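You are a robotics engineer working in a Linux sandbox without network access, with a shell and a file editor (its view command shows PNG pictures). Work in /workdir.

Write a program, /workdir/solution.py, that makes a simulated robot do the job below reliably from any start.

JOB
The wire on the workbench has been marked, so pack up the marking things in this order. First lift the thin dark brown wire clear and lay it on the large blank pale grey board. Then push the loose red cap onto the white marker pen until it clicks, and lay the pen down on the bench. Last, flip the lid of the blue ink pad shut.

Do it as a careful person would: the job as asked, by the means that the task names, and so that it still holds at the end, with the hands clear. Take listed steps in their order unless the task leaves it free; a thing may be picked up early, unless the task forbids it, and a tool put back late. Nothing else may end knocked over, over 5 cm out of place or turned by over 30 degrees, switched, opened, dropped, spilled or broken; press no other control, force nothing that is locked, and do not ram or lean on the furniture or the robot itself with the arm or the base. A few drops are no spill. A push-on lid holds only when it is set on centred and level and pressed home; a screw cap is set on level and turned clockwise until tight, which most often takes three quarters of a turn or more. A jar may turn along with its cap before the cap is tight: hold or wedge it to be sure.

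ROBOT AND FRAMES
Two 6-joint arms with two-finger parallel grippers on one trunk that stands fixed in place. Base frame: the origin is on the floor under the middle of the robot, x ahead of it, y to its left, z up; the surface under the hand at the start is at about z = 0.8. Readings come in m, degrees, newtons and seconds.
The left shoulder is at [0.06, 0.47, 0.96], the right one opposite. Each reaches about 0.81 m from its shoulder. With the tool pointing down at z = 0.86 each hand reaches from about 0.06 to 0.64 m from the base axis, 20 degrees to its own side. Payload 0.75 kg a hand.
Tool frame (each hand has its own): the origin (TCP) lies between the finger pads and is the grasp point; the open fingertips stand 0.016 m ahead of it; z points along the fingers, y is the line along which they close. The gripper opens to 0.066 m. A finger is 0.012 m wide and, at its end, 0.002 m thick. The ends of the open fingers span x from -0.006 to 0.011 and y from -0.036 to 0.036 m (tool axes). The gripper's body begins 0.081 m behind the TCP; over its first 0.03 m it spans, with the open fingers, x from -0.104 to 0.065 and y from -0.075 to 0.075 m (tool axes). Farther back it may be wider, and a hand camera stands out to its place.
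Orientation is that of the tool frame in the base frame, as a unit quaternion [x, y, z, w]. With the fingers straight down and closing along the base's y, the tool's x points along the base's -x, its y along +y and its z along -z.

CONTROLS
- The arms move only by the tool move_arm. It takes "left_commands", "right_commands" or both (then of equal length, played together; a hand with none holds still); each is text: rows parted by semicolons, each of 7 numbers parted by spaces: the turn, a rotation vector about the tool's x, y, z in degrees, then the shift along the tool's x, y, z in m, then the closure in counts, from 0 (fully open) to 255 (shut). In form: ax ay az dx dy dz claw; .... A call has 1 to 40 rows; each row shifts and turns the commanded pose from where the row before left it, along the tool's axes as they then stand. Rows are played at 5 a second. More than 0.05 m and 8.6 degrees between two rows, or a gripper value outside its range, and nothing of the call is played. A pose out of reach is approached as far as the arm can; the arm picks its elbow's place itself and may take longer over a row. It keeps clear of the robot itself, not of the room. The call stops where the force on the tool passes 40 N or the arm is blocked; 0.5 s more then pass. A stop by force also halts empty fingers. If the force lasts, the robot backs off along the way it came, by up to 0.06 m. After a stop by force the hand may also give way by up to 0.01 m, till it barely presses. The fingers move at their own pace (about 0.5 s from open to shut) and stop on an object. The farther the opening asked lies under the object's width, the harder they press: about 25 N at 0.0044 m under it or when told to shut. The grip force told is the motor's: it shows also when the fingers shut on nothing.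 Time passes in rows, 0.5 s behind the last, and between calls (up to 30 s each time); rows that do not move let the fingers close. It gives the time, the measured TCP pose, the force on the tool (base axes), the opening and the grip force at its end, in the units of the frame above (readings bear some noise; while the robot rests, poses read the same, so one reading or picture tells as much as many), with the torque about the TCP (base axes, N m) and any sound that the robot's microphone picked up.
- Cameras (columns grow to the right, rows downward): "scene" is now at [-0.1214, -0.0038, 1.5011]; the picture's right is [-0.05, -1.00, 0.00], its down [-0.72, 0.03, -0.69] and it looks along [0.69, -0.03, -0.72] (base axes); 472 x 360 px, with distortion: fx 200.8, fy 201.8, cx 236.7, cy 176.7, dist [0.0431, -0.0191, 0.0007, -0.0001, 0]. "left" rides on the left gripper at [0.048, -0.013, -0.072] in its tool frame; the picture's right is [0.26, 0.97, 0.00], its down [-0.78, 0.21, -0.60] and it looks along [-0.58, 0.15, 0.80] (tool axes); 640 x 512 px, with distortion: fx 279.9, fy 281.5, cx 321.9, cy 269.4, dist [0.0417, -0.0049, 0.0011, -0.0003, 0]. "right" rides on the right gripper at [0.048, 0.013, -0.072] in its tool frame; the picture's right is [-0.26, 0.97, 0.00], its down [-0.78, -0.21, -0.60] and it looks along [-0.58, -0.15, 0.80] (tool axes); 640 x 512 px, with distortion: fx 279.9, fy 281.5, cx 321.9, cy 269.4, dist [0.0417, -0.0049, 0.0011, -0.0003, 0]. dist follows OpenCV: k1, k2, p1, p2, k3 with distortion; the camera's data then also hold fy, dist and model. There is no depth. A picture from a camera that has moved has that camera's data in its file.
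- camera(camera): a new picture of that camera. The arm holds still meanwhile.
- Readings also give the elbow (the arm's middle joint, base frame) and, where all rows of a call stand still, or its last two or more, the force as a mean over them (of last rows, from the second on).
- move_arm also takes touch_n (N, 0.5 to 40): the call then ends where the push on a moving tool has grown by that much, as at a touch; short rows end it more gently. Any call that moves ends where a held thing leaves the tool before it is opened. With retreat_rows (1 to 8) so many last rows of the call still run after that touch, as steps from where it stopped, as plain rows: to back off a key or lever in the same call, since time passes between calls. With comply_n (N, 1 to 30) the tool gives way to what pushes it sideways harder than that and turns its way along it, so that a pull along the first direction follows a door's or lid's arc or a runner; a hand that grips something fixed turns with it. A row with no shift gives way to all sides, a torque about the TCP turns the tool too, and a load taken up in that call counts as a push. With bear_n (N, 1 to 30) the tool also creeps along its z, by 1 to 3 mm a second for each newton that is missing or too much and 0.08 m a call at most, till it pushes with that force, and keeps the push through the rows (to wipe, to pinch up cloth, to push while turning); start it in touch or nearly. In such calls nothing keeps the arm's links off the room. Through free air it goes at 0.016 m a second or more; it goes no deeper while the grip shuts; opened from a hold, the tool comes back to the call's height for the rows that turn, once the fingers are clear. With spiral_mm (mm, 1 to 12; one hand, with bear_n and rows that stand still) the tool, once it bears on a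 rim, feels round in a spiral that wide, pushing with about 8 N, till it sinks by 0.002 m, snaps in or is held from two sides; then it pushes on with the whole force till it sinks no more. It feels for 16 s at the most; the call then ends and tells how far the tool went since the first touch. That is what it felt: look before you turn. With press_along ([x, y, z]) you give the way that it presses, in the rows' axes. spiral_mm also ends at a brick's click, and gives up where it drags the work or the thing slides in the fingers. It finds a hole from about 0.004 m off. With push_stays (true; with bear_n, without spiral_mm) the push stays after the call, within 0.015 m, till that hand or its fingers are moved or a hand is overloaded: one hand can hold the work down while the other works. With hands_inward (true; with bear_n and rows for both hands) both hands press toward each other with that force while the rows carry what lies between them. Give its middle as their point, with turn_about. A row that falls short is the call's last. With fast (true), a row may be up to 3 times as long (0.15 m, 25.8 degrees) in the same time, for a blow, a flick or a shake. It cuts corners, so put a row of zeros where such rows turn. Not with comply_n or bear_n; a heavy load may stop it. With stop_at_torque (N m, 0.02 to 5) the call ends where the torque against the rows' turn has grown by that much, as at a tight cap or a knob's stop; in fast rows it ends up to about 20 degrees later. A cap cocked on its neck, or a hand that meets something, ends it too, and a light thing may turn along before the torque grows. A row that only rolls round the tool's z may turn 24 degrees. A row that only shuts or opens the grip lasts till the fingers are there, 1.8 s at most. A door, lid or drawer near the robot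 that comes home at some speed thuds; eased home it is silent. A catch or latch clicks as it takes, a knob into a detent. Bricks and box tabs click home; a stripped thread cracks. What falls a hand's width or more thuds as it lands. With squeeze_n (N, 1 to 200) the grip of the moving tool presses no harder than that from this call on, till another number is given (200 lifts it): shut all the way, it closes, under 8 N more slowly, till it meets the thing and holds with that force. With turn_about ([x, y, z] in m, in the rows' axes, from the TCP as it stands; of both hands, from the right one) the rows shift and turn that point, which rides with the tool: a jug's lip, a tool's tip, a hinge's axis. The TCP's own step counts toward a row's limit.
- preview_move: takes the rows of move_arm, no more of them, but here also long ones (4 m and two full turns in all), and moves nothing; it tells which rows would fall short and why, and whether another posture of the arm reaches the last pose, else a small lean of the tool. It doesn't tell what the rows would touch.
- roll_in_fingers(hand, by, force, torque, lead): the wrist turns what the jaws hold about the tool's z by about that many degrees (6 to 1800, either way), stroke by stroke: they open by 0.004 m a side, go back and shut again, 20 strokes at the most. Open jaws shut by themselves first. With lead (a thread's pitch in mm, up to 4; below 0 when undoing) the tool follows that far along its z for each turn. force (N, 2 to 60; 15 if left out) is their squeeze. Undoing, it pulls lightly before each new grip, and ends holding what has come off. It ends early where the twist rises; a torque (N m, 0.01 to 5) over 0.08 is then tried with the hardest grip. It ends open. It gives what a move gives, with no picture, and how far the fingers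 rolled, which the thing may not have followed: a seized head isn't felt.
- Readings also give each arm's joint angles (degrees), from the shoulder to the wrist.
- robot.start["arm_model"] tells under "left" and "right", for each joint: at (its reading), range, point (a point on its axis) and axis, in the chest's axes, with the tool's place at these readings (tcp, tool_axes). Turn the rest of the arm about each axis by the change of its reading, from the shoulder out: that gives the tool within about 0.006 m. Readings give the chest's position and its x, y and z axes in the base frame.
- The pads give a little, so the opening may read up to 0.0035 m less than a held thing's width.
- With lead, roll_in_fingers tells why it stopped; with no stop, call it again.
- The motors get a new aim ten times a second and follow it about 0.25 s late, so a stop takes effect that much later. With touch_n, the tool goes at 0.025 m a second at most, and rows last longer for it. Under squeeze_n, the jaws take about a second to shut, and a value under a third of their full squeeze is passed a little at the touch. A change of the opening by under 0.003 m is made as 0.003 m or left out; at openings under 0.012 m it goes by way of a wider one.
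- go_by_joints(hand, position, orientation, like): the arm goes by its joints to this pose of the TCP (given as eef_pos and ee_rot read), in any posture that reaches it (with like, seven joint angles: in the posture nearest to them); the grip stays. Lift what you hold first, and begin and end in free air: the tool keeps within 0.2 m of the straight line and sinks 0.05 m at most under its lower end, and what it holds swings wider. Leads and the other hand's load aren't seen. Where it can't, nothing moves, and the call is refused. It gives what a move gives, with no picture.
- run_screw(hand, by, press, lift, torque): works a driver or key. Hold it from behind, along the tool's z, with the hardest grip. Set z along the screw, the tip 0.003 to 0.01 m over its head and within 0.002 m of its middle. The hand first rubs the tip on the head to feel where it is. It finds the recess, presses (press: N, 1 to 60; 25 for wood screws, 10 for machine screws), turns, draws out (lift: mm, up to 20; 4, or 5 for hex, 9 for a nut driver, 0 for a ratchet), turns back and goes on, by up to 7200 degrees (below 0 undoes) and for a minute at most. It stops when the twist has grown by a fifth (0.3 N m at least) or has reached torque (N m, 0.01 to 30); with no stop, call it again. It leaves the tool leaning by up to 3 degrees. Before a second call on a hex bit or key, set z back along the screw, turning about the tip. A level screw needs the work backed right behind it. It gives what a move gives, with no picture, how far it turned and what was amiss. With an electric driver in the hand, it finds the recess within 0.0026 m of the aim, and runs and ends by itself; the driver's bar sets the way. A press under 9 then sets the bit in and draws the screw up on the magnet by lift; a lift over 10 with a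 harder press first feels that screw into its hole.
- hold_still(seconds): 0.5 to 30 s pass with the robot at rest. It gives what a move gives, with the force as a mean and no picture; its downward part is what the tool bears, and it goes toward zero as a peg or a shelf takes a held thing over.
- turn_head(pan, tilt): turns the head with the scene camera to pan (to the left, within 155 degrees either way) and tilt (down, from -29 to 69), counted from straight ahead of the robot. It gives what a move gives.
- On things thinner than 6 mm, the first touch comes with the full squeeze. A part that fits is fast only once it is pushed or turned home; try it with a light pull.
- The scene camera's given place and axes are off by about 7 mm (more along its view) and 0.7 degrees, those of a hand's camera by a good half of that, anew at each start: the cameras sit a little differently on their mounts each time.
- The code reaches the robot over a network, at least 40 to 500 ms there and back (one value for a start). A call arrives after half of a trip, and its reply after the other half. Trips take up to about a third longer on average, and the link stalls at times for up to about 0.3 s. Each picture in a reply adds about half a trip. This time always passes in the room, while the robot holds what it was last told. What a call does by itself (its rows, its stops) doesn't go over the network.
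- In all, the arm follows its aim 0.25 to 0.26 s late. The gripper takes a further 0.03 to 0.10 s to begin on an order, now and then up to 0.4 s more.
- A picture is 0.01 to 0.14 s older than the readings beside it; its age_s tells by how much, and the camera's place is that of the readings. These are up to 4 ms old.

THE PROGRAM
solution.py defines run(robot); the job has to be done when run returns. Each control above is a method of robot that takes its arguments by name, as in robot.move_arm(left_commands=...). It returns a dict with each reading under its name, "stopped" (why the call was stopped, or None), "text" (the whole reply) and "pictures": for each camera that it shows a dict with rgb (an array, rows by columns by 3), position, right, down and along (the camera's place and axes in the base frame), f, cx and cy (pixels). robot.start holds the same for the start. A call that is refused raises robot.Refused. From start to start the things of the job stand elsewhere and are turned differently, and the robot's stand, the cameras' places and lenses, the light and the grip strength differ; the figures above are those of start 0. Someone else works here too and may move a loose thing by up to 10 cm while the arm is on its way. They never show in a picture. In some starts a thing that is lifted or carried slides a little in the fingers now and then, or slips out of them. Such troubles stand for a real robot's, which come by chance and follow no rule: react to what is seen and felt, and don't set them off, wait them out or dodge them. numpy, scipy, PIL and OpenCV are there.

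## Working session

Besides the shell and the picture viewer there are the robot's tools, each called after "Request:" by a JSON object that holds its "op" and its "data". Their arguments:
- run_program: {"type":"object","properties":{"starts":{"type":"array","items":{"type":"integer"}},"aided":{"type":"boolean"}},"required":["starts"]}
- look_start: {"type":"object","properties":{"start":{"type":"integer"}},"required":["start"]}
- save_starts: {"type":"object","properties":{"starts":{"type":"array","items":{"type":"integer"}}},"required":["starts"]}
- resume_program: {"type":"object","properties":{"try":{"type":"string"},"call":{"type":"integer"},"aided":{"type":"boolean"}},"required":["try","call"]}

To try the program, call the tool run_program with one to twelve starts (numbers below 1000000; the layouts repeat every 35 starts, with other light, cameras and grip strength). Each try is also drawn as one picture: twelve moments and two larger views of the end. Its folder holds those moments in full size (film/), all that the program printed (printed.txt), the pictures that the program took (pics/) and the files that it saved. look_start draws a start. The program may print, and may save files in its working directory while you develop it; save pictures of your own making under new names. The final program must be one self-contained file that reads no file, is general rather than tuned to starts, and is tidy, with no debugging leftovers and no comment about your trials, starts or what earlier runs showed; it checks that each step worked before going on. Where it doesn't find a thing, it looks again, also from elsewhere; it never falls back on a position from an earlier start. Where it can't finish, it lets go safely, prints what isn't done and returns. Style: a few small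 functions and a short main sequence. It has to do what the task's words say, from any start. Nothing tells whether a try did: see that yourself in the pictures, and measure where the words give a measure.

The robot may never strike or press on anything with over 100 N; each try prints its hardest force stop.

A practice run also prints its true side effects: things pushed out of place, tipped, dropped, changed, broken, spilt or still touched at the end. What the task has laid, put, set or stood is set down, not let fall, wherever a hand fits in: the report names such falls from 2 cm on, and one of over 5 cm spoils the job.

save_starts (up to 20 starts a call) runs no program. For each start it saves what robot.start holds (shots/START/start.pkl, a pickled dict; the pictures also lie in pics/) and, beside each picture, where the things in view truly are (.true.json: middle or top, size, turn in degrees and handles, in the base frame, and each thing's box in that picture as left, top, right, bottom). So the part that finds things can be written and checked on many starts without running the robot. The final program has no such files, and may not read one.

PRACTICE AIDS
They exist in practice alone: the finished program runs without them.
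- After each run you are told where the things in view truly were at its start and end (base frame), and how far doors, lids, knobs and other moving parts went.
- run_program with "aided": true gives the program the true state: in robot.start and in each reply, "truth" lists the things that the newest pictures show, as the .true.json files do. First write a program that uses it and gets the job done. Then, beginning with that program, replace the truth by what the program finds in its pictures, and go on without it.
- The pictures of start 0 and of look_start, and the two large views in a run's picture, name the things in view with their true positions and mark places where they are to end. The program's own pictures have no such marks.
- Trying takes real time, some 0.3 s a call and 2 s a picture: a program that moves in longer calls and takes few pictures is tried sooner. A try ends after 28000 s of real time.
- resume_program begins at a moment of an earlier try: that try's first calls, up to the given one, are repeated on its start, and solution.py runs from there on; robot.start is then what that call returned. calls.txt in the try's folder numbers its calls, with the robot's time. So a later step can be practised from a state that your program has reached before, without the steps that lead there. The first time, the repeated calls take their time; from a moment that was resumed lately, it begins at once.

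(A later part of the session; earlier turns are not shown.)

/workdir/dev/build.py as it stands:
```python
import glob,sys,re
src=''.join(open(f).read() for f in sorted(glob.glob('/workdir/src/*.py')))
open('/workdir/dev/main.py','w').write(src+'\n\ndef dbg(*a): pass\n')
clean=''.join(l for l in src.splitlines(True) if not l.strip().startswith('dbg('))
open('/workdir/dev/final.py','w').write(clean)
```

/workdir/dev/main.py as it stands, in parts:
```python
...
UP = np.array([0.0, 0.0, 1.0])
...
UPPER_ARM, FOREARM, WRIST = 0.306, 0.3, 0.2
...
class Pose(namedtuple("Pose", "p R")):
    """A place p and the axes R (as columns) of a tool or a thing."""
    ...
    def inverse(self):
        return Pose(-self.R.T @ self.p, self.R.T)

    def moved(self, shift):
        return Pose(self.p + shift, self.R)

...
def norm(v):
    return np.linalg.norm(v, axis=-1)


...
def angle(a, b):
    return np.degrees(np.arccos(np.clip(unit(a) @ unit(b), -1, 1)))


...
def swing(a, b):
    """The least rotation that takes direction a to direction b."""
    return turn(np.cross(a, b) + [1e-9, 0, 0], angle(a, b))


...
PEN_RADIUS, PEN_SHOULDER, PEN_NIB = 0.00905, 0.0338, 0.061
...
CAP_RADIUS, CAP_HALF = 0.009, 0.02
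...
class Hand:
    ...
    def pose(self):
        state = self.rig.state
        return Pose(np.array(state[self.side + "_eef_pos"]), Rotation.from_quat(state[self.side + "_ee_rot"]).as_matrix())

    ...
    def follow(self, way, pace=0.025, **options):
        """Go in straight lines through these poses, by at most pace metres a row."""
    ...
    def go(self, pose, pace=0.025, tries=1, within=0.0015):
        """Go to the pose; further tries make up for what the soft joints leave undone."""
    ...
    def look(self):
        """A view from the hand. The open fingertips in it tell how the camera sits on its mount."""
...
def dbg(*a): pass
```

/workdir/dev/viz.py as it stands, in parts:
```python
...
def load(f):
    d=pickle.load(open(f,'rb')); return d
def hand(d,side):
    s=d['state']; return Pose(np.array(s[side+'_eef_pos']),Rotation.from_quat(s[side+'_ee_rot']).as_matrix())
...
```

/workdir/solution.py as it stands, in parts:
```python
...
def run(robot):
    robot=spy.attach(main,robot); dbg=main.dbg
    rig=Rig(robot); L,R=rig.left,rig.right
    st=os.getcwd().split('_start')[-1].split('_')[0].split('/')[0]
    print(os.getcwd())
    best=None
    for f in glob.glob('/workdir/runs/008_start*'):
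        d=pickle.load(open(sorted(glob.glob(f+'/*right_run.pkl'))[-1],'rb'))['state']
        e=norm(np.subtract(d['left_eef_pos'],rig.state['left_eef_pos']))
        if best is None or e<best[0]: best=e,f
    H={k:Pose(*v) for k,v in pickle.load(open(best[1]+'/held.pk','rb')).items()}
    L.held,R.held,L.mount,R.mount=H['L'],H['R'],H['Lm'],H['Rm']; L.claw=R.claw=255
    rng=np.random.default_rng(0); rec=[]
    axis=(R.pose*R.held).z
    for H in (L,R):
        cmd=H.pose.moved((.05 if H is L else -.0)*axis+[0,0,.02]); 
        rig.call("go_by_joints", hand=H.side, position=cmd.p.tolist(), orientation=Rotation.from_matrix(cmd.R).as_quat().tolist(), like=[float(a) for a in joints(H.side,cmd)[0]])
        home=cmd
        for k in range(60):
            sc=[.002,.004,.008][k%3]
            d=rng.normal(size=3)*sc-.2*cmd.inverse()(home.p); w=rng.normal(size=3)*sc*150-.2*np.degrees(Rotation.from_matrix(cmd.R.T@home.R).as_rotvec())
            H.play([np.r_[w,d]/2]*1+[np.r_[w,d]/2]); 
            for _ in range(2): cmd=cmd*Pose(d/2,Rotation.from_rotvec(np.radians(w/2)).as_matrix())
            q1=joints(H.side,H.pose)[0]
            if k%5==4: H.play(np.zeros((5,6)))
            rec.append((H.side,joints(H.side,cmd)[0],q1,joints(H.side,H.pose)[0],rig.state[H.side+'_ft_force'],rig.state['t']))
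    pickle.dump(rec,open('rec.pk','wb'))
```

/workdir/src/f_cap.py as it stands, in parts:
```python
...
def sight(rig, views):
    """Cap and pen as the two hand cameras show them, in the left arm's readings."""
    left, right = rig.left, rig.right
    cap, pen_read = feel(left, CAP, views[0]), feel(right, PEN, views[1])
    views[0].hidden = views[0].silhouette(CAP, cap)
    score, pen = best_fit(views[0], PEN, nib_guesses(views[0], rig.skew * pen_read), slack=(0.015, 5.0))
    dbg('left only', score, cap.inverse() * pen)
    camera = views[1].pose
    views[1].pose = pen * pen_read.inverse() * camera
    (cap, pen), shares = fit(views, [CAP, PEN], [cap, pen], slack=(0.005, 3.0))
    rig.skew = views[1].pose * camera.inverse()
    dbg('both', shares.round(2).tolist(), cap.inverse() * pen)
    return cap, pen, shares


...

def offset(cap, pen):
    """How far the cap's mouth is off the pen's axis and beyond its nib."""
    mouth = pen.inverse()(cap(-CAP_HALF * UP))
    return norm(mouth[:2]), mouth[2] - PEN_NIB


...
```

Request:
{"op": "resume_program", "data": {"try": "008_start3", "call": 55}}

```text
start 3: the program crashed; ended at 90 s after 27 calls; force stops 0; side effects: marker was pushed out of place; marker is still touched; marker/cap is still touched; picture: runs/011_start3/film.png
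truly, at the start (base frame, m): brown wire middle [0.524, -0.032, 0.803]; blank backing board middle [0.503, 0.234, 0.801], turned -158.0 degrees; marker pen middle [0.299, -0.18, 0.809], turned -90.0 degrees; ink pad lid middle [0.624, -0.306, 0.84], turned to 110.1 degrees (shut 0.0, open 179.0); marker cap middle [0.33, -0.05, 0.82], turned -90.0 degrees; staple gun lever middle [0.382, -0.468, 0.811], turned to -0.0 degrees (shut 0.0, open 26.0); staple gun middle [0.426, -0.466, 0.811], turned -73.0 degrees; magazine catch middle [0.456, -0.529, 0.811], turned to -0.0 degrees (shut 0.0, open 28.0); ink pad middle [0.6, -0.355, 0.807], turned -26.0 degrees
truly, at the end (base frame, m): brown wire middle [0.524, -0.032, 0.803]; blank backing board middle [0.503, 0.234, 0.801], turned -158.0 degrees; marker pen middle [0.394, 0.022, 0.896], turned 106.0 degrees; ink pad lid middle [0.624, -0.306, 0.84], turned to 110.1 degrees (shut 0.0, open 179.0); marker cap middle [0.323, 0.499, 1.191], turned -1.0 degrees; ink pad middle [0.6, -0.355, 0.807], turned -26.0 degrees
truly, parts that move: ink pad lid turns from 0 (shut) to 179 (open) degrees: 110.1 at the start, 110.1 to 110.1 on the way, 110.1 at the end; staple gun lever turns from 0 (shut) to 26 (open) degrees: -0 at the start, -0 to -0 on the way, -0 at the end; magazine catch turns from 0 (shut) to 28 (open) degrees: -0 at the start, -0 to -0 on the way, -0 at the end
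/workdir/runs/011_start3
Traceback (most recent call last):
  File "solution.py", line 25, in run
    H.play([np.r_[w,d]/2]*1+[np.r_[w,d]/2]);
    ~~~~~~^^^^^^^^^^^^^^^^^^^^^^^^^^^^^^^^^
  File "/workdir/dev/main.py", line 529, in play
    if self.rig.call("move_arm", **{self.side + "_commands": "; ".join(rows)}, **options)["stopped"]:
       ~~~~~~~~~~~~~^^^^^^^^^^^^^^^^^^^^^^^^^^^^^^^^^^^^^^^^^^^^^^^^^^^^^^^^^^^^^^^^^^^^^
  File "/workdir/dev/main.py", line 602, in call
    reply = getattr(self.robot, control)(**arguments)
  File "/workdir/dev/spy.py", line 12, in f
    try: r=getattr(s.robot,name)(**kw)
           ~~~~~~~~~~~~~~~~~~~~~^^^^^^
Refused: row 1 steps farther than a row can; nothing moved
```

```bash
cd /workdir; d=$(ls -d runs/* | tail -n 1); cat > dev/t_back.py <<'E'
import pickle,sys,numpy as np,cv2
rec=pickle.load(open(sys.argv[1]+'/rec.pk','rb'))
im=np.full((2*330,6*260,3),255,np.uint8)
for r,side in enumerate(('left','right')):
    c=np.array([x[1] for x in rec if x[0]==side]); q=np.array([x[2] for x in rec if x[0]==side]); q2=np.array([x[3] for x in rec if x[0]==side])
    for k,j in enumerate((0,1,3,4,5,6)):
        e=(c-q)[1:,j]; dq=q[1:,j]-q2[:-1,j]
        up,dn=e[dq>.15],e[dq<-.15]
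        print(side,j,'up %.2f±%.2f (%d) down %.2f±%.2f (%d) creep %.3f'%(up.mean(),up.std(),len(up),dn.mean(),dn.std(),len(dn),np.abs(q2-q)[4::5,j].mean()))
        o=np.array([130+260*k,165+330*r]); cv2.line(im,(o[0]-120,o[1]),(o[0]+120,o[1]),(200,200,200)); cv2.line(im,(o[0],o[1]-150),(o[0],o[1]+150),(200,200,200))
        for a,b in zip(dq,e): cv2.circle(im,(int(o[0]+np.clip(a*60,-125,125)),int(o[1]-b*60)),2,(0,0,200),-1)
cv2.imwrite('/workdir/dev/m.png',im)
E
python3 dev/t_back.py $d
```

```text
Traceback (most recent call last):
  File "/workdir/dev/t_back.py", line 2, in <module>
    rec=pickle.load(open(sys.argv[1]+'/rec.pk','rb'))
                    ~~~~^^^^^^^^^^^^^^^^^^^^^^^^^^^^
FileNotFoundError: [Errno 2] No such file or directory: 'runs/011_start3/rec.pk'
```

View /workdir/dev/m.png

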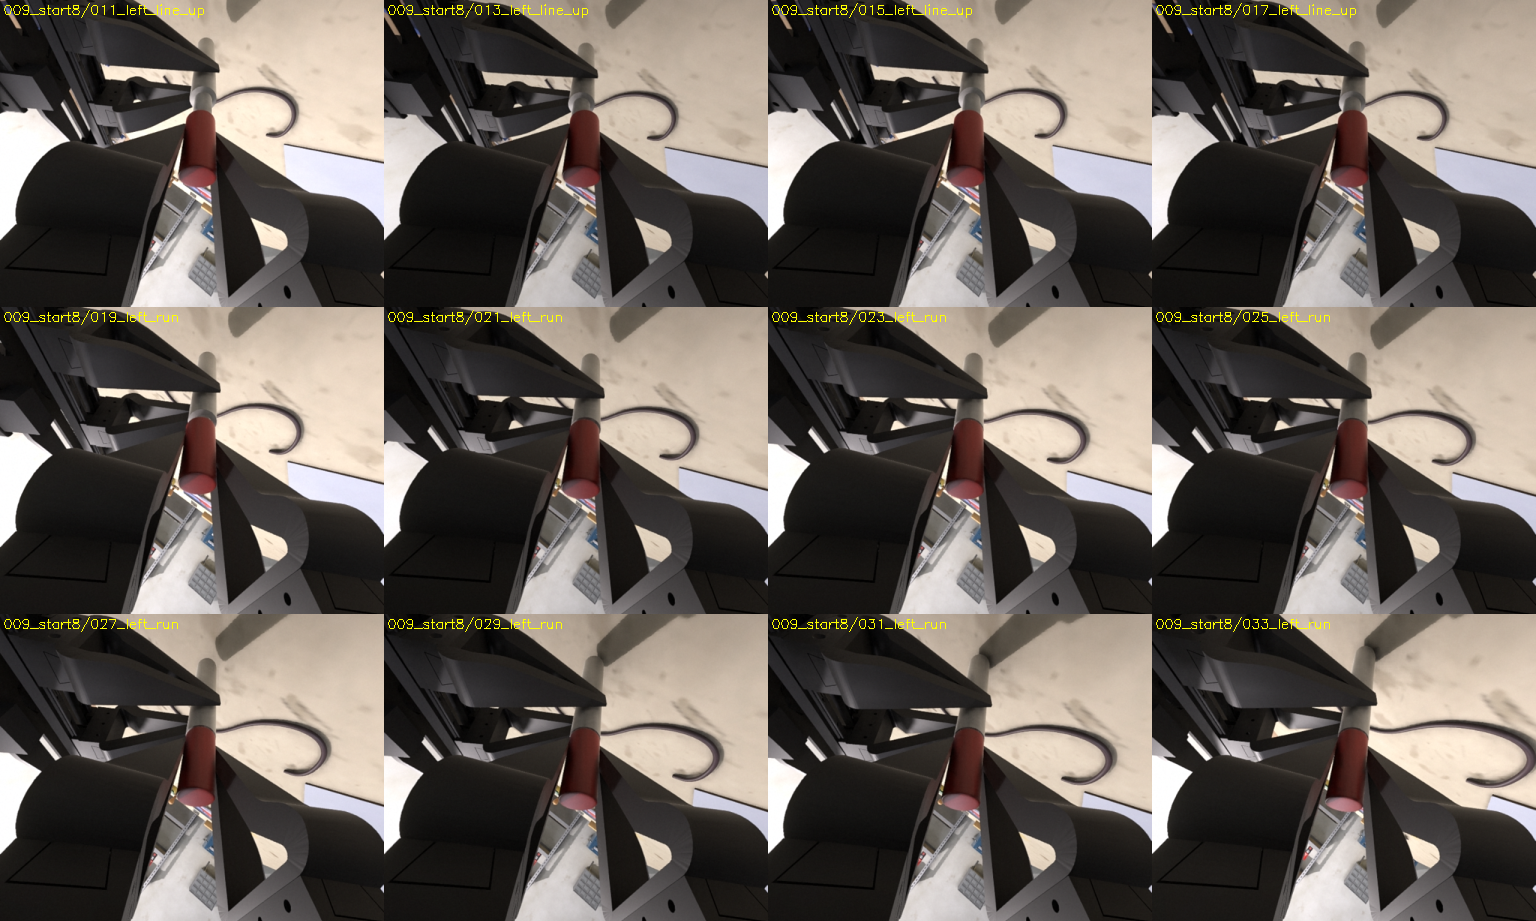

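```bash
cd /workdir; sed -i 's/sc-.2\*cmd/sc+.2*cmd/; s/150-.2\*np/150+.2*np/' solution.py
```

```text
(no output)
```

Request:
{"op": "resume_program", "data": {"try": "008_start3", "call": 55}}

```text
start 3: the program ran to its end; ended at 222 s after 146 calls; force stops 0; side effects: marker was pushed out of place; marker is still touched; marker/cap is still touched; picture: runs/012_start3/film.png
truly, at the start (base frame, m): brown wire middle [0.524, -0.032, 0.803]; blank backing board middle [0.503, 0.234, 0.801], turned -158.0 degrees; marker pen middle [0.299, -0.18, 0.809], turned -90.0 degrees; ink pad lid middle [0.624, -0.306, 0.84], turned to 110.1 degrees (shut 0.0, open 179.0); marker cap middle [0.33, -0.05, 0.82], turned -90.0 degrees; staple gun lever middle [0.382, -0.468, 0.811], turned to -0.0 degrees (shut 0.0, open 26.0); staple gun middle [0.426, -0.466, 0.811], turned -73.0 degrees; magazine catch middle [0.456, -0.529, 0.811], turned to -0.0 degrees (shut 0.0, open 28.0); ink pad middle [0.6, -0.355, 0.807], turned -26.0 degrees
truly, at the end (base frame, m): brown wire middle [0.524, -0.032, 0.803]; blank backing board middle [0.503, 0.234, 0.801], turned -158.0 degrees; marker pen middle [0.4, 0.028, 0.913], turned 108.0 degrees; ink pad lid middle [0.624, -0.306, 0.84], turned to 110.1 degrees (shut 0.0, open 179.0); marker cap middle [0.323, 0.085, 1.024], turned 31.0 degrees; ink pad middle [0.6, -0.355, 0.807], turned -26.0 degrees
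truly, parts that move: ink pad lid turns from 0 (shut) to 179 (open) degrees: 110.1 at the start, 110.1 to 110.1 on the way, 110.1 at the end; staple gun lever turns from 0 (shut) to 26 (open) degrees: -0 at the start, -0 to -0 on the way, -0 at the end; magazine catch turns from 0 (shut) to 28 (open) degrees: -0 at the start, -0 to -0 on the way, -0 at the end
/workdir/runs/012_start3
```

```bash
cd /workdir; d=$(ls -d runs/* | tail -n 1); python3 dev/t_back.py $d
```

```text
left 0 up 0.24±0.16 (23) down -0.15±0.12 (21) creep 0.047
left 1 up -0.03±0.15 (11) down -1.78±0.15 (15) creep 0.041
left 3 up -0.07±0.23 (21) down -0.80±0.33 (19) creep 0.062
left 4 up -0.08±0.19 (25) down -0.35±0.30 (26) creep 0.093
left 5 up 0.07±0.18 (17) down -0.32±0.26 (32) creep 0.062
left 6 up 0.16±0.35 (30) down -0.06±0.27 (25) creep 0.085
right 0 up 0.16±0.07 (16) down -0.14±0.08 (21) creep 0.031
right 1 up -0.20±0.07 (7) down -2.56±0.19 (8) creep 0.035
right 3 up 0.02±0.30 (20) down -0.60±0.19 (21) creep 0.078
right 4 up 0.52±0.31 (26) down 0.15±0.26 (27) creep 0.115
right 5 up 0.35±0.20 (21) down -0.08±0.24 (29) creep 0.068
right 6 up 0.07±0.32 (30) down -0.25±0.37 (26) creep 0.093
```

View /workdir/dev/m.png

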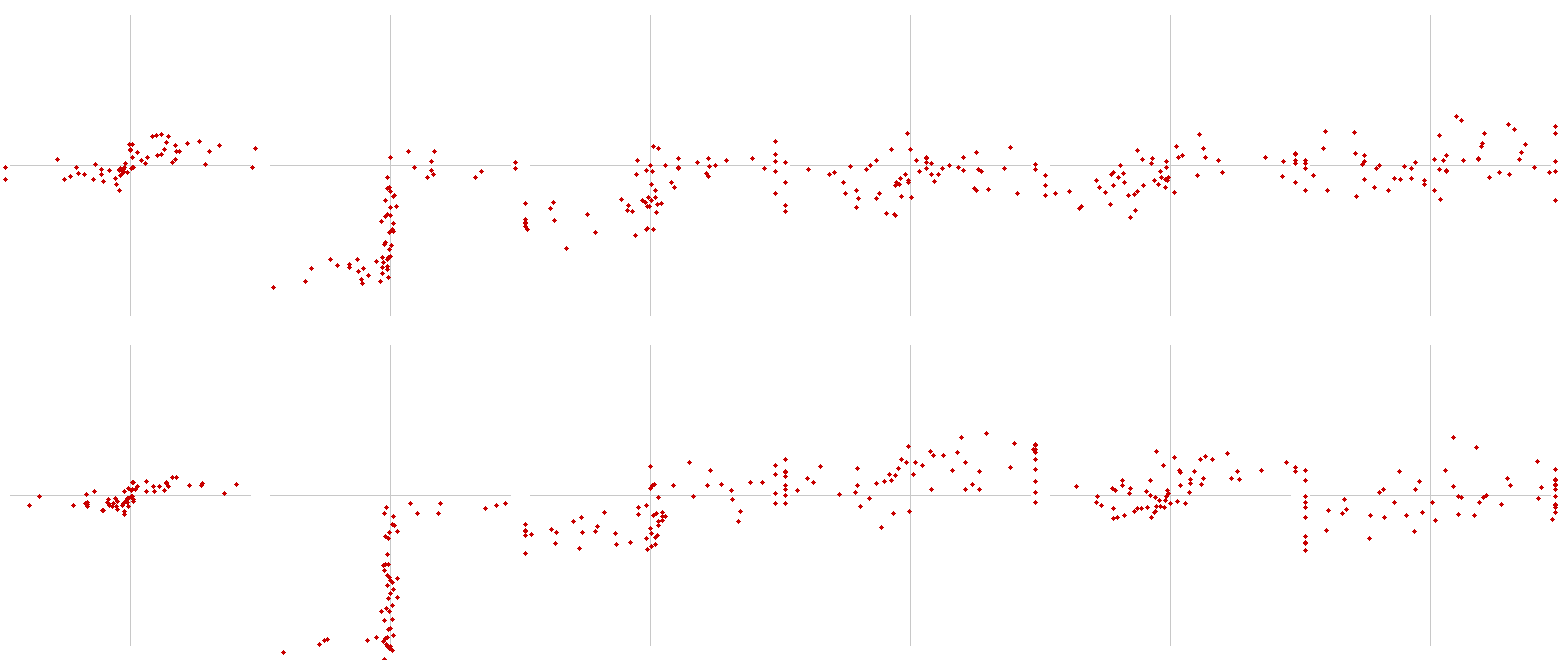

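```bash
cd /workdir; python3 - <<'E'
p='src/f_cap.py'; s=open(p).read()
a=s.index('def offset')
s=s[:a]+'''def gauge(rig):
    """By the readings: the pen, the way from the cap's mouth to the pen's axis, and the gap from nib to mouth."""
    pen = rig.skew * rig.right.pose * rig.right.held
    mouth = pen.inverse()((rig.left.pose * rig.left.held)(-CAP_HALF * UP))
    return pen, -pen.R[:, :2] @ mouth[:2], mouth[2] - PEN_NIB


def swung(hand, shift):
    """The tool's pose when its wrist alone moves the held thing sideways by that much."""
    wrist, thing = hand.pose(-WRIST * UP), (hand.pose * hand.held)(-CAP_HALF * UP)
    R = swing(thing - wrist, thing + shift - wrist)
    return Pose(wrist + R @ (hand.pose.p - wrist), R @ hand.pose.R)


def steer(rig, goal):
    """Close the gap to that goal. The shoulder has much play, so the wrist alone keeps the cap in line."""
    for _ in range(8):
        pen, aside, gap = gauge(rig)
        dbg('steer', (1000 * rig.left.pose.R.T @ aside).round(1), round(1000 * gap, 1))
        if norm(aside) < 0.0006 and gap < goal + 0.0015:
            break
        rig.left.go(swung(rig.left, 0.7 * aside).moved(np.clip(goal - gap, -0.007, 0) * pen.z))


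def line_up(rig):
    """Bring the cap's mouth right before the nib, by sight."""
    for _ in range(10):
        dbg('expect', (1000 * rig.left.pose.R.T @ gauge(rig)[1]).round(1), round(1000 * gauge(rig)[2], 1))
        sight(rig, [rig.left.look(), rig.right.look()])
        (pen, aside, gap), cap = gauge(rig), rig.left.pose * rig.left.held
        dbg('line_up', (1000 * rig.left.pose.R.T @ aside).round(1), round(1000 * gap, 1), 'tilt', angle(cap.z, pen.z))
        if norm(aside) > 0.005 or angle(cap.z, pen.z) > 4 or gap > 0.035:
            goal = Pose(pen((PEN_NIB + CAP_HALF) * UP), swing(cap.z, pen.z) @ cap.R) * rig.left.held.inverse()
            rig.left.follow([rig.left.pose.moved(max(0.03 - gap, 0) * pen.z),
                             goal.moved(0.05 * pen.z), goal.moved(0.022 * pen.z)], pace=0.012)
        elif norm(aside) > 0.0015 or gap > 0.012:
            steer(rig, 0.008)
        else:
            return True
    return False
'''
s=s.replace('''    rig.skew = views[1].pose * camera.inverse()
''','''    rig.skew = views[1].pose * camera.inverse()
    left.held, right.held = left.pose.inverse() * cap, (rig.skew * right.pose).inverse() * pen
''')
open(p,'w').write(s)
s=open('solution.py').read()
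a=s.index('    rng=np.random')
s=s[:a]+'''    rng=np.random.default_rng(1)
    for k in range(5):
        ok=line_up(rig)
        steer(rig,-.004)
        pen,a0,g0=gauge(rig); out=[]
        for i in range(3):
            pen,a,g=gauge(rig)
            if g<-.012: break
            L.go(swung(L,.7*a).moved(-.005*pen.z),pace=.003); out.append((1000*np.r_[(L.pose.R.T@gauge(rig)[1])[:2],gauge(rig)[2]]).round(1))
        dbg('TRY',ok,(1000*np.r_[(L.pose.R.T@a0)[:2],g0]).round(1),*out,rig.heard)
        L.look()
        L.go(L.pose.moved(.045*pen.z),pace=.008)
        R.go(R.pose.moved(rng.normal(size=3)*.006*[1,1,0]+[0,0,.004]))
'''
open('solution.py','w').write(s)
E
python3 dev/build.py
```

```text
(no output)
```

Request:
{"op": "resume_program", "data": {"try": "008_start3", "call": 55}}

```text
start 3: the program ran to its end; ended at 143 s after 112 calls; force stops 0; side effects: marker was pushed out of place; marker is still touched; marker/cap is still touched; picture: runs/013_start3/film.png
truly, at the start (base frame, m): brown wire middle [0.524, -0.032, 0.803]; blank backing board middle [0.503, 0.234, 0.801], turned -158.0 degrees; marker pen middle [0.299, -0.18, 0.809], turned -90.0 degrees; ink pad lid middle [0.624, -0.306, 0.84], turned to 110.1 degrees (shut 0.0, open 179.0); marker cap middle [0.33, -0.05, 0.82], turned -90.0 degrees; staple gun lever middle [0.382, -0.468, 0.811], turned to -0.0 degrees (shut 0.0, open 26.0); staple gun middle [0.426, -0.466, 0.811], turned -73.0 degrees; magazine catch middle [0.456, -0.529, 0.811], turned to -0.0 degrees (shut 0.0, open 28.0); ink pad middle [0.6, -0.355, 0.807], turned -26.0 degrees
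truly, at the end (base frame, m): brown wire middle [0.524, -0.032, 0.803]; blank backing board middle [0.503, 0.234, 0.801], turned -158.0 degrees; marker pen middle [0.384, 0.034, 0.901], turned 107.0 degrees; ink pad lid middle [0.624, -0.306, 0.84], turned to 110.1 degrees (shut 0.0, open 179.0); marker cap middle [0.37, 0.076, 0.985], turned 29.0 degrees; ink pad middle [0.6, -0.355, 0.807], turned -26.0 degrees
truly, parts that move: ink pad lid turns from 0 (shut) to 179 (open) degrees: 110.1 at the start, 110.1 to 110.1 on the way, 110.1 at the end; staple gun lever turns from 0 (shut) to 26 (open) degrees: -0 at the start, -0 to -0 on the way, -0 at the end; magazine catch turns from 0 (shut) to 28 (open) degrees: -0 at the start, -0 to -0 on the way, -0 at the end
/workdir/runs/013_start3
```

```bash
cd /workdir; d=$(ls -d runs/* | tail -n 1); grep -E '\* (TRY|line_up|expect)|>>' $d/log.txt | cut -c1-200; grep -E '\* steer' $d/log.txt | head -30 | cut -c12- | tr '\n' ';'
```

```text
    * expect [ 0.7  0.2 -0.2] 15.6000
    * line_up [-18.  -17.3   9.4] 19.6000 tilt 5.7074
    * expect [-1.   1.8  0.4] 21.3000
    * line_up [-0.4  4.3  0.2] 20.4000 tilt 0.2921
    * expect [-0.2 -0.1  0.1] 6.5000
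    * line_up [-0.1 -0.1  0. ] 6.0000 tilt 1.3830
    * TRY True [-0.1 -0.5 -5.9] [ -0.2  -0.4 -11.2] [  0.1   1.4 -15. ] 
    * expect [-4.5 -3.5  1.4] 8.0000
    * line_up [-4.4 -3.   1.4] 8.2000 tilt 2.5443
    * expect [ 1.5  7.5 -0.8] 40.9000
    * line_up [ 1.9  9.  -1. ] 39.7000 tilt 1.9225
    * expect [ 0.2  0.2 -0.1] 22.2000
    * line_up [ 0.3 -0.9 -0.1] 23.2000 tilt 0.8901
    * expect [-0.1 -0.1  0. ] 6.9000
    * line_up [ 0.4 -0.8 -0.1] 6.4000 tilt 0.5895
    * TRY True [ 0.1  0.6 -4.7] [ 0.2 -0.5 -8.5] [  0.1  -0.2 -15. ] 
    * expect [ 2.2 -0.7 -0.8] 12.3000
    * line_up [ 2.   0.2 -0.7] 13.3000 tilt 1.9293
    * expect [ 0.2  0.5 -0. ] 6.6000
    * line_up [ 0.1 -0.1 -0. ] 6.5000 tilt 1.8018
    * TRY True [-0.2  0.4 -5.8] [ -0.5  -0.3 -11.4] [ -0.4  -0.4 -17.3] 
    * expect [ 0.  -2.7 -0.2] 12.0000
    * line_up [ 0.1 -2.3 -0.2] 12.8000 tilt 2.7935
    * expect [-0.6  1.2  0.3] 5.1000
    * line_up [-0.5  0.6  0.2] 4.5000 tilt 2.3669
    * TRY True [ 0.1  1.4 -8.9] [  0.1   0.6 -10.8] [  0.5   0.3 -15.6] 
    * expect [-0.6 -4.6 -0.2] 11.2000
    * line_up [-0.8 -4.  -0. ] 11.7000 tilt 4.2583
    * expect [ 1.5  6.8 -0.8] 40.7000
    * line_up [ 2.5  8.  -1.2] 39.4000 tilt 2.1221
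    * expect [-0.1 -0.6  0. ] 21.0000
    * line_up [ 0.  -1.8 -0. ] 21.6000 tilt 0.6884
    * expect [ 0.  -0.2 -0. ] 6.9000
    * line_up [-0.3 -0.7  0.1] 7.2000 tilt 0.9061
    * TRY True [-0.2 -1.7 -6.9] [  0.    0.1 -10.4] [ -0.    0.5 -13.9] 
 [-0.4  4.3  0.2] 20.4000; [-0.6  3.6  0.3] 14.7000; [ 0.7  0.6 -0.2] 6.8000; [ 0.7  0.5 -0.2] 6.7000; [ 0.5  0.9 -0.2] 6.7000; [ 0.6  0.4 -0.2] 6.9000; [-0.2 -0.1  0.1] 6.5000; [-0.1 -0.1  0. ] 6.0000; [-0.4  0.9  0.2] 3.8000; [-1.2 -3.2  0.3] -5.9000; [-0.1 -0.6  0. ] -5.9000; [-0.1 -0.5  0. ] -5.9000; [ 0.3 -0.9 -0.1] 23.2000; [-0.9 -1.5  0.3] 14.7000; [-0.7 -2.5  0.2] 7.3000; [-0.1 -0.1  0. ] 6.9000; [ 0.4 -0.8 -0.1] 6.4000; [ 1.  -1.3 -0.4] -0.7000; [-0.3  1.8  0.1] -4.2000; [-0.3  2.2  0.1] -4.7000; [ 0.1  0.6 -0. ] -4.7000; [ 2.   0.2 -0.7] 13.3000; [ 2.5  1.9 -0.9] 13.9000; [ 1.4  3.3 -0.4] 14.1000; [ 1.5  5.2 -0.4] 13.4000; [ 0.7  2.5 -0.2] 8.6000; [ 0.2  0.5 -0. ] 6.6000; [ 0.1 -0.1 -0. ] 6.5000; [-0.1 -1.7 -0. ] 0.9000; [-0.8 -3.2  0.1] -5.6000;
```

```bash
cd /workdir; ls; ls src dev runs; wc -l src/*; cat src/a_core.py src/b_vision.py
```

```text
dev
pics
runs
shots
solution.py
src
start0
dev:
__pycache__
build.py
data.py
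final.py
fing.py
lib.py
m.png
main.py
mont.py
pnp0.py
spy.py
summ.py
t_back.py
t_cp.py
t_dims.py
t_find.py
t_fing2.py
t_fing3.py
t_sight.py
viz.py

runs:
003_start0
004_start3
005_start3
005_start5
006_start1
006_start9
007_start22
007_start3
007_start8
008_start22
008_start3
008_start8
009_start8
010_start3
011_start3
012_start3
013_start3

src:
a_core.py
b_vision.py
c_find.py
d_hand.py
e_take.py
f_cap.py
   97 src/a_core.py
  206 src/b_vision.py
  155 src/c_find.py
  150 src/d_hand.py
   92 src/e_take.py
  153 src/f_cap.py
  853 total
"""Pack up the marking things: wire onto the board, cap onto the pen, ink pad shut."""
from collections import namedtuple

import cv2
import numpy as np
from scipy import ndimage
from scipy.optimize import least_squares
from scipy.spatial.transform import Rotation

UP = np.array([0.0, 0.0, 1.0])
BENCH = 0.8
SHOULDER = {"left": np.array([0.06, 0.47, 0.96]), "right": np.array([0.06, -0.47, 0.96])}
UPPER_ARM, FOREARM, WRIST = 0.306, 0.3, 0.2
FINGERTIP, JAWS = 0.016, 0.066


class Failed(Exception):
    """A step can't be finished."""


# ---------------------------------------------------------------- geometry

class Pose(namedtuple("Pose", "p R")):
    """A place p and the axes R (as columns) of a tool or a thing."""

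    def __call__(self, points):
        return np.asarray(points) @ self.R.T + self.p

    def __mul__(self, other):
        return Pose(self(other.p), self.R @ other.R)

    def inverse(self):
        return Pose(-self.R.T @ self.p, self.R.T)

    def moved(self, shift):
        return Pose(self.p + shift, self.R)

    @property
    def z(self):
        return self.R[:, 2]


IDENTITY = Pose(np.zeros(3), np.eye(3))


def first(option):
    return option[0]


def norm(v):
    return np.linalg.norm(v, axis=-1)


def unit(v):
    return np.asarray(v, float) / np.expand_dims(norm(v) + 1e-12, -1)


def heading(degrees):
    return np.array([np.cos(np.radians(degrees)), np.sin(np.radians(degrees)), 0.0])


def bearing(v):
    return np.degrees(np.arctan2(v[1], v[0]))


def angle(a, b):
    return np.degrees(np.arccos(np.clip(unit(a) @ unit(b), -1, 1)))


def twist(a, b, axis):
    """The angle from a to b round the axis."""
    return np.degrees(np.arctan2(np.cross(a, b) @ axis, a @ b - (a @ axis) * (b @ axis)))


def turn(axis, degrees):
    return Rotation.from_rotvec(unit(axis) * np.radians(degrees)).as_matrix()


def swing(a, b):
    """The least rotation that takes direction a to direction b."""
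    return turn(np.cross(a, b) + [1e-9, 0, 0], angle(a, b))


def attitude(head, lean=0.0):
    """Tool axes: fingers down, camera looking toward head, fingers leaning that way by lean."""
    ahead = heading(head)
    across = np.cross(UP, ahead)
    return turn(across, -lean) @ np.column_stack([-ahead, across, -UP])


def box(xs, ys, zs):
    return np.array([(x, y, z) for x in xs for y in ys for z in zs], float)


def lathe(*profile):
    """Corner points of a convex turned part, from (place along z, radius) pairs."""
    return np.array([r * heading(a) + z * UP for z, r in profile for a in range(0, 360, 9)])


# ---------------------------------------------------------------- pictures

def ramp(x, low, high):
    return np.clip((x - low) / (high - low), 0, 1)


def blueness(tone):
    return tone[..., 2] - tone[..., 0]


def is_red(tone):
    return ramp(tone[..., 0] - tone[..., 1] - np.maximum(tone[..., 1] - tone[..., 2], 0), 0.15, 0.45)


def is_white(tone):
    return ramp(blueness(tone), 0.02, 0.12) * ramp(tone.mean(-1), -1.4, -0.9)


def is_dark(tone):
    return ramp(-tone.max(-1), 0.45, 0.8)


def is_blue(tone):
    return ramp(tone[..., 2] - tone[..., :2].max(-1), 0.25, 0.45)


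# A thing is a list of convex parts, each with a test of its colour.
PEN_RADIUS, PEN_SHOULDER, PEN_NIB = 0.00905, 0.0338, 0.061
PEN = [(lathe((-0.061, 0.008), (-0.06, PEN_RADIUS), (PEN_SHOULDER, PEN_RADIUS)), is_white),
       (lathe((PEN_SHOULDER, 0.00585), (0.0494, 0.00585), (0.0533, 0.0032)), is_white),
       (lathe((0.0533, 0.00195), (0.059, 0.00195), (0.06, 0.0017), (0.0607, 0.001)), is_red)]
CAP_RADIUS, CAP_HALF = 0.009, 0.02
CAP = [(lathe((-CAP_HALF, CAP_RADIUS), (CAP_HALF - 0.001, CAP_RADIUS), (CAP_HALF, 0.008)), is_red),
       (lathe((-CAP_HALF, 0.0064)), is_dark)]
TIPS = [(np.vstack([box([-0.0025, 0.008], [side * 0.033, side * 0.035], [FINGERTIP]),
                    box([-0.004, 0.012], [side * 0.033, side * 0.0475], [-0.008])]), is_dark) for side in (-1, 1)]
BOARD_HALF = np.array([0.17, 0.132])
WIRE_RADIUS, WIRE_LENGTH = 0.003, 0.28
HINGE, LID_WIDTH, PAD_TOP = np.array([0.0, 0.036, 0.008]), 0.074, 0.016
LID = box([-0.056, 0.056], [-LID_WIDTH, 0.001], [0, PAD_TOP - HINGE[2]])


def lid_pose(degrees):
    return Pose(HINGE, turn([-1, 0, 0], degrees))


def ink_pad(degrees):
    return [(box([-0.055, 0.055], [-0.036, 0.036], [0, 0.012]), is_blue), (lid_pose(degrees)(LID), is_blue)]


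CELL = 0.002
GRID = np.stack(np.meshgrid(np.arange(0.16, 0.88, CELL), np.arange(-0.58, 0.6, CELL), [0.0], indexing="ij"), -1)[:, :, 0]


class View:
    """A picture with its camera. Its tones are log colours relative to the bench's colour."""

    def __init__(self, picture, mount=IDENTITY):
        axes = np.column_stack([picture["right"], picture["down"], picture["along"]])
        self.pose = Pose(np.array(picture["position"]), Rotation.from_matrix(axes).as_matrix()) * mount
        self.lens = np.array([[picture["f"], 0, picture["cx"]],
                              [0, picture.get("fy", picture["f"]), picture["cy"]], [0, 0, 1]])
        self.dist = np.array(picture.get("dist", np.zeros(5)), float)
        self.rgb = cv2.GaussianBlur(picture["rgb"].astype(np.float32), (0, 0), 0.6)
        self.bench = self.bench_colour()
        self.tone = self.tones(self.rgb)
        self.hidden = np.zeros(self.rgb.shape[:2], np.uint8)

    def bench_colour(self):
        height, width = self.rgb.shape[:2]
        pixels = box(range(0, width, 8), range(0, height, 8), [0])[:, :2]
        spots = self.at_height(pixels, BENCH)
        on_bench = (abs(spots[:, 0] - 0.56) < 0.3) & (abs(spots[:, 1]) < 0.45)
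        colours = self.sample(self.rgb, pixels[None])[0][on_bench | (on_bench.sum() < 50)]
        colours = colours[colours.sum(1) >= 0.7 * np.percentile(colours.sum(1), 95)]
        warmth = (colours[:, 0] + 8) / (colours[:, 2] + 8)
        return np.median(colours[warmth >= np.percentile(warmth, 90) - 0.1], axis=0)

    def tones(self, rgb):
        return np.log((rgb + 8) / (self.bench + 8))

    def pixels(self, points):
        local = self.pose.inverse()(points)
        flat = local[..., :2] / np.maximum(local[..., 2:], 1e-4)
        r2 = np.minimum(norm(flat)[..., None] ** 2, 3.0)
        k1, k2, p1, p2, k3 = self.dist
        flat = flat * (1 + r2 * (k1 + r2 * (k2 + r2 * k3)) + 2 * (flat @ [[p2], [p1]]).clip(-0.1, 0.1)) + r2 * [p2, p1]
        return (flat * self.lens.diagonal()[:2] + self.lens[:2, 2]).clip(-2e4, 2e4)

    def rays(self, pixels):
        flat = cv2.undistortPoints(np.reshape(pixels, (-1, 1, 2)).astype(float), self.lens, self.dist)
        return (np.c_[flat[:, 0], np.ones(len(flat))] @ self.pose.R.T).reshape(np.shape(pixels)[:-1] + (3,))

    def at_height(self, pixels, z):
        rays = self.rays(pixels)
        return self.pose.p + rays * (z - self.pose.p[2]) / np.minimum(rays[..., 2:], -0.01)

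    def sees(self, pixels, margin=3):
        return ((pixels >= margin) & (pixels < np.array(self.rgb.shape[1::-1]) - margin)).all(-1)

    @staticmethod
    def sample(image, pixels):
        return cv2.remap(image, pixels.astype(np.float32), None, cv2.INTER_LINEAR)

    def plan(self, z):
        """The tones as seen from straight above, on the GRID at height z."""
        return self.tones(self.sample(self.rgb, self.pixels(GRID + z * UP)))

    def silhouette(self, thing, pose):
        mask = np.zeros(self.rgb.shape[:2], np.uint8)
        for part, _ in thing:
            hull = cv2.convexHull(np.int32(8 * self.pixels(pose(part))))
            cv2.fillConvexPoly(mask, hull, 1, shift=3)
        return mask


def outline(view, part, pose):
    """Points on the part's outline in the view, with their outward directions in the picture."""
    corners = pose(part)
    hull = cv2.convexHull(np.float32(view.pixels(corners)), returnPoints=False)[:, 0]
    ring = view.pixels(corners[hull])
    sides = np.roll(ring, -1, 0) - ring
    run = np.r_[0, np.cumsum(norm(sides))]
    at = np.linspace(0, run[-1], int(np.clip(run[-1] / 2.5, 30, 300)), endpoint=False)
    side = np.searchsorted(run, at, side="right") - 1
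    share = ((at - run[side]) / norm(sides)[side])[:, None]
    points = corners[hull][side] * (1 - share) + corners[np.roll(hull, -1)][side] * share
    return points, unit(sides[side][:, ::-1] * [1, -1])


def find_edges(view, pixels, outward, colour, reach):
    """For each outline pixel: how far outward the thing's edge shows, and how clearly."""
    steps = np.arange(-reach - 2, reach + 2.1, 0.5)
    lines = pixels[:, None] + steps[:, None] * outward[:, None]
    along = outward[:, None, ::-1] * [1, -1]
    rgb = sum(view.sample(view.rgb, lines + k * along) for k in (-1, 0, 1)) / 3
    like = colour(view.tones(rgb))
    jump = rgb[:, 6:-2] - rgb[:, 2:-6]
    jump = norm(jump - 0.6 * jump.mean(-1, keepdims=True))
    peak = jump >= ndimage.maximum_filter1d(jump, 5, axis=1)
    clear = peak * np.tanh(jump / 15) * like[:, :-8] * (1 - (0.7 if colour is is_white else 0.95) * like[:, 8:])
    best = np.argmax(clear * np.exp(-(steps[4:-4] / reach) ** 2), axis=1).clip(1, jump.shape[1] - 2)
    rows = np.arange(len(best))
    before, top, after = (jump[rows, best + k] for k in (-1, 0, 1))
    fine = (0.25 * (after - before) / np.maximum(2 * top - before - after, 1e-3)).clip(-0.25, 0.25)
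    return steps[4:-4][best] + fine, clear[rows, best]


def edge_equations(view, things, poses, reach):
    """Per thing: outline points, their pixel shift per metre moved, the edges' offsets and clarity."""
    layers = [(norm(pose(part.mean(0)) - view.pose.p), colour, view.silhouette([(part, colour)], pose))
              for thing, pose in zip(things, poses) for part, colour in thing]
    found = []
    for thing, pose in zip(things, poses):
        columns = []
        for part, colour in thing:
            points, outward = outline(view, part, pose)
            pixels, distance = view.pixels(points), norm(pose(part.mean(0)) - view.pose.p)
            covers = [view.hidden] + [mask for far, shade, mask in layers if far < distance or shade is colour]
            free = view.sees(pixels) & ~np.any([view.sample(mask, (pixels + 2 * outward)[None])[0] for mask in covers], 0)
            slopes = [((view.pixels(points + 1e-5 * d) - pixels) * outward).sum(1) / 1e-5 for d in np.eye(3)]
            rows = np.column_stack([points, *slopes, *find_edges(view, pixels, outward, colour, reach)])
            columns.append(rows[free])
        found.append(np.vstack(columns))
    return found


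def fit(views, things, poses, slack=(0.02, 10.0), reaches=(10, 8, 6, 4, 3, 3, 2, 2)):
    """Move the things till their outlines lie on the edges in the views.

    The first view's camera is trusted; the others' cameras are corrected along with the things.
    slack is the doubt in m and degrees. Gives the poses and, per view and thing, the share of
    the outline that was found.
    """
    state = list(poses) + [view.pose for view in views[1:]]
    weight = np.tile(np.repeat([1 / slack[0], 1 / np.radians(slack[1])], 3), len(state)) ** 2
    total = np.zeros(len(weight))
    for reach in reaches:
        pivot = np.mean([pose.p for pose in state[:len(things)]], axis=0)
        pivots = [pose.p for pose in state[:len(things)]] + [pivot] * (len(views) - 1)
        blocks, shares = [], np.zeros((len(views), len(things)))
        for v, view in enumerate(views):
            for t, rows in enumerate(edge_equations(view, things, state, reach)):
                block = np.zeros((len(rows), len(weight) + 2))
                for k, sign in [(t, 1)] + [(len(things) + v - 1, -1)] * (v > 0):
                    lever = np.cross(rows[:, :3] - pivots[k], rows[:, 3:6])
                    block[:, 6 * k:6 * k + 6] = sign * np.c_[rows[:, 3:6], lever]
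                block[:, -2:] = rows[:, 6:]
                blocks.append(block)
                shares[v, t] = np.sum((abs(rows[:, 6]) < 1) & (rows[:, 7] > 0.15)) / max(len(rows), 20)
        rows = np.vstack(blocks)
        slopes, offsets, clarity = rows[:, :-2], rows[:, -2], rows[:, -1]
        step = np.zeros(len(weight))
        for scale in np.geomspace(reach, max(0.15 * reach, 0.5), 6):
            trust = 0.3 * clarity / (1 + ((offsets - slopes @ step) / scale) ** 2) ** 2
            step = np.linalg.solve(slopes.T * trust @ slopes + np.diag(weight),
                                   slopes.T * trust @ offsets - weight * total)
        total += step
        for k, (shift, twist) in enumerate(step.reshape(-1, 2, 3)):
            R = Rotation.from_rotvec(twist).as_matrix()
            state[k] = Pose(pivots[k] + R @ (state[k].p - pivots[k]) + shift, R @ state[k].R)
        for view, pose in zip(views[1:], state[len(things):]):
            view.pose = pose
    return state[:len(things)], shares
```

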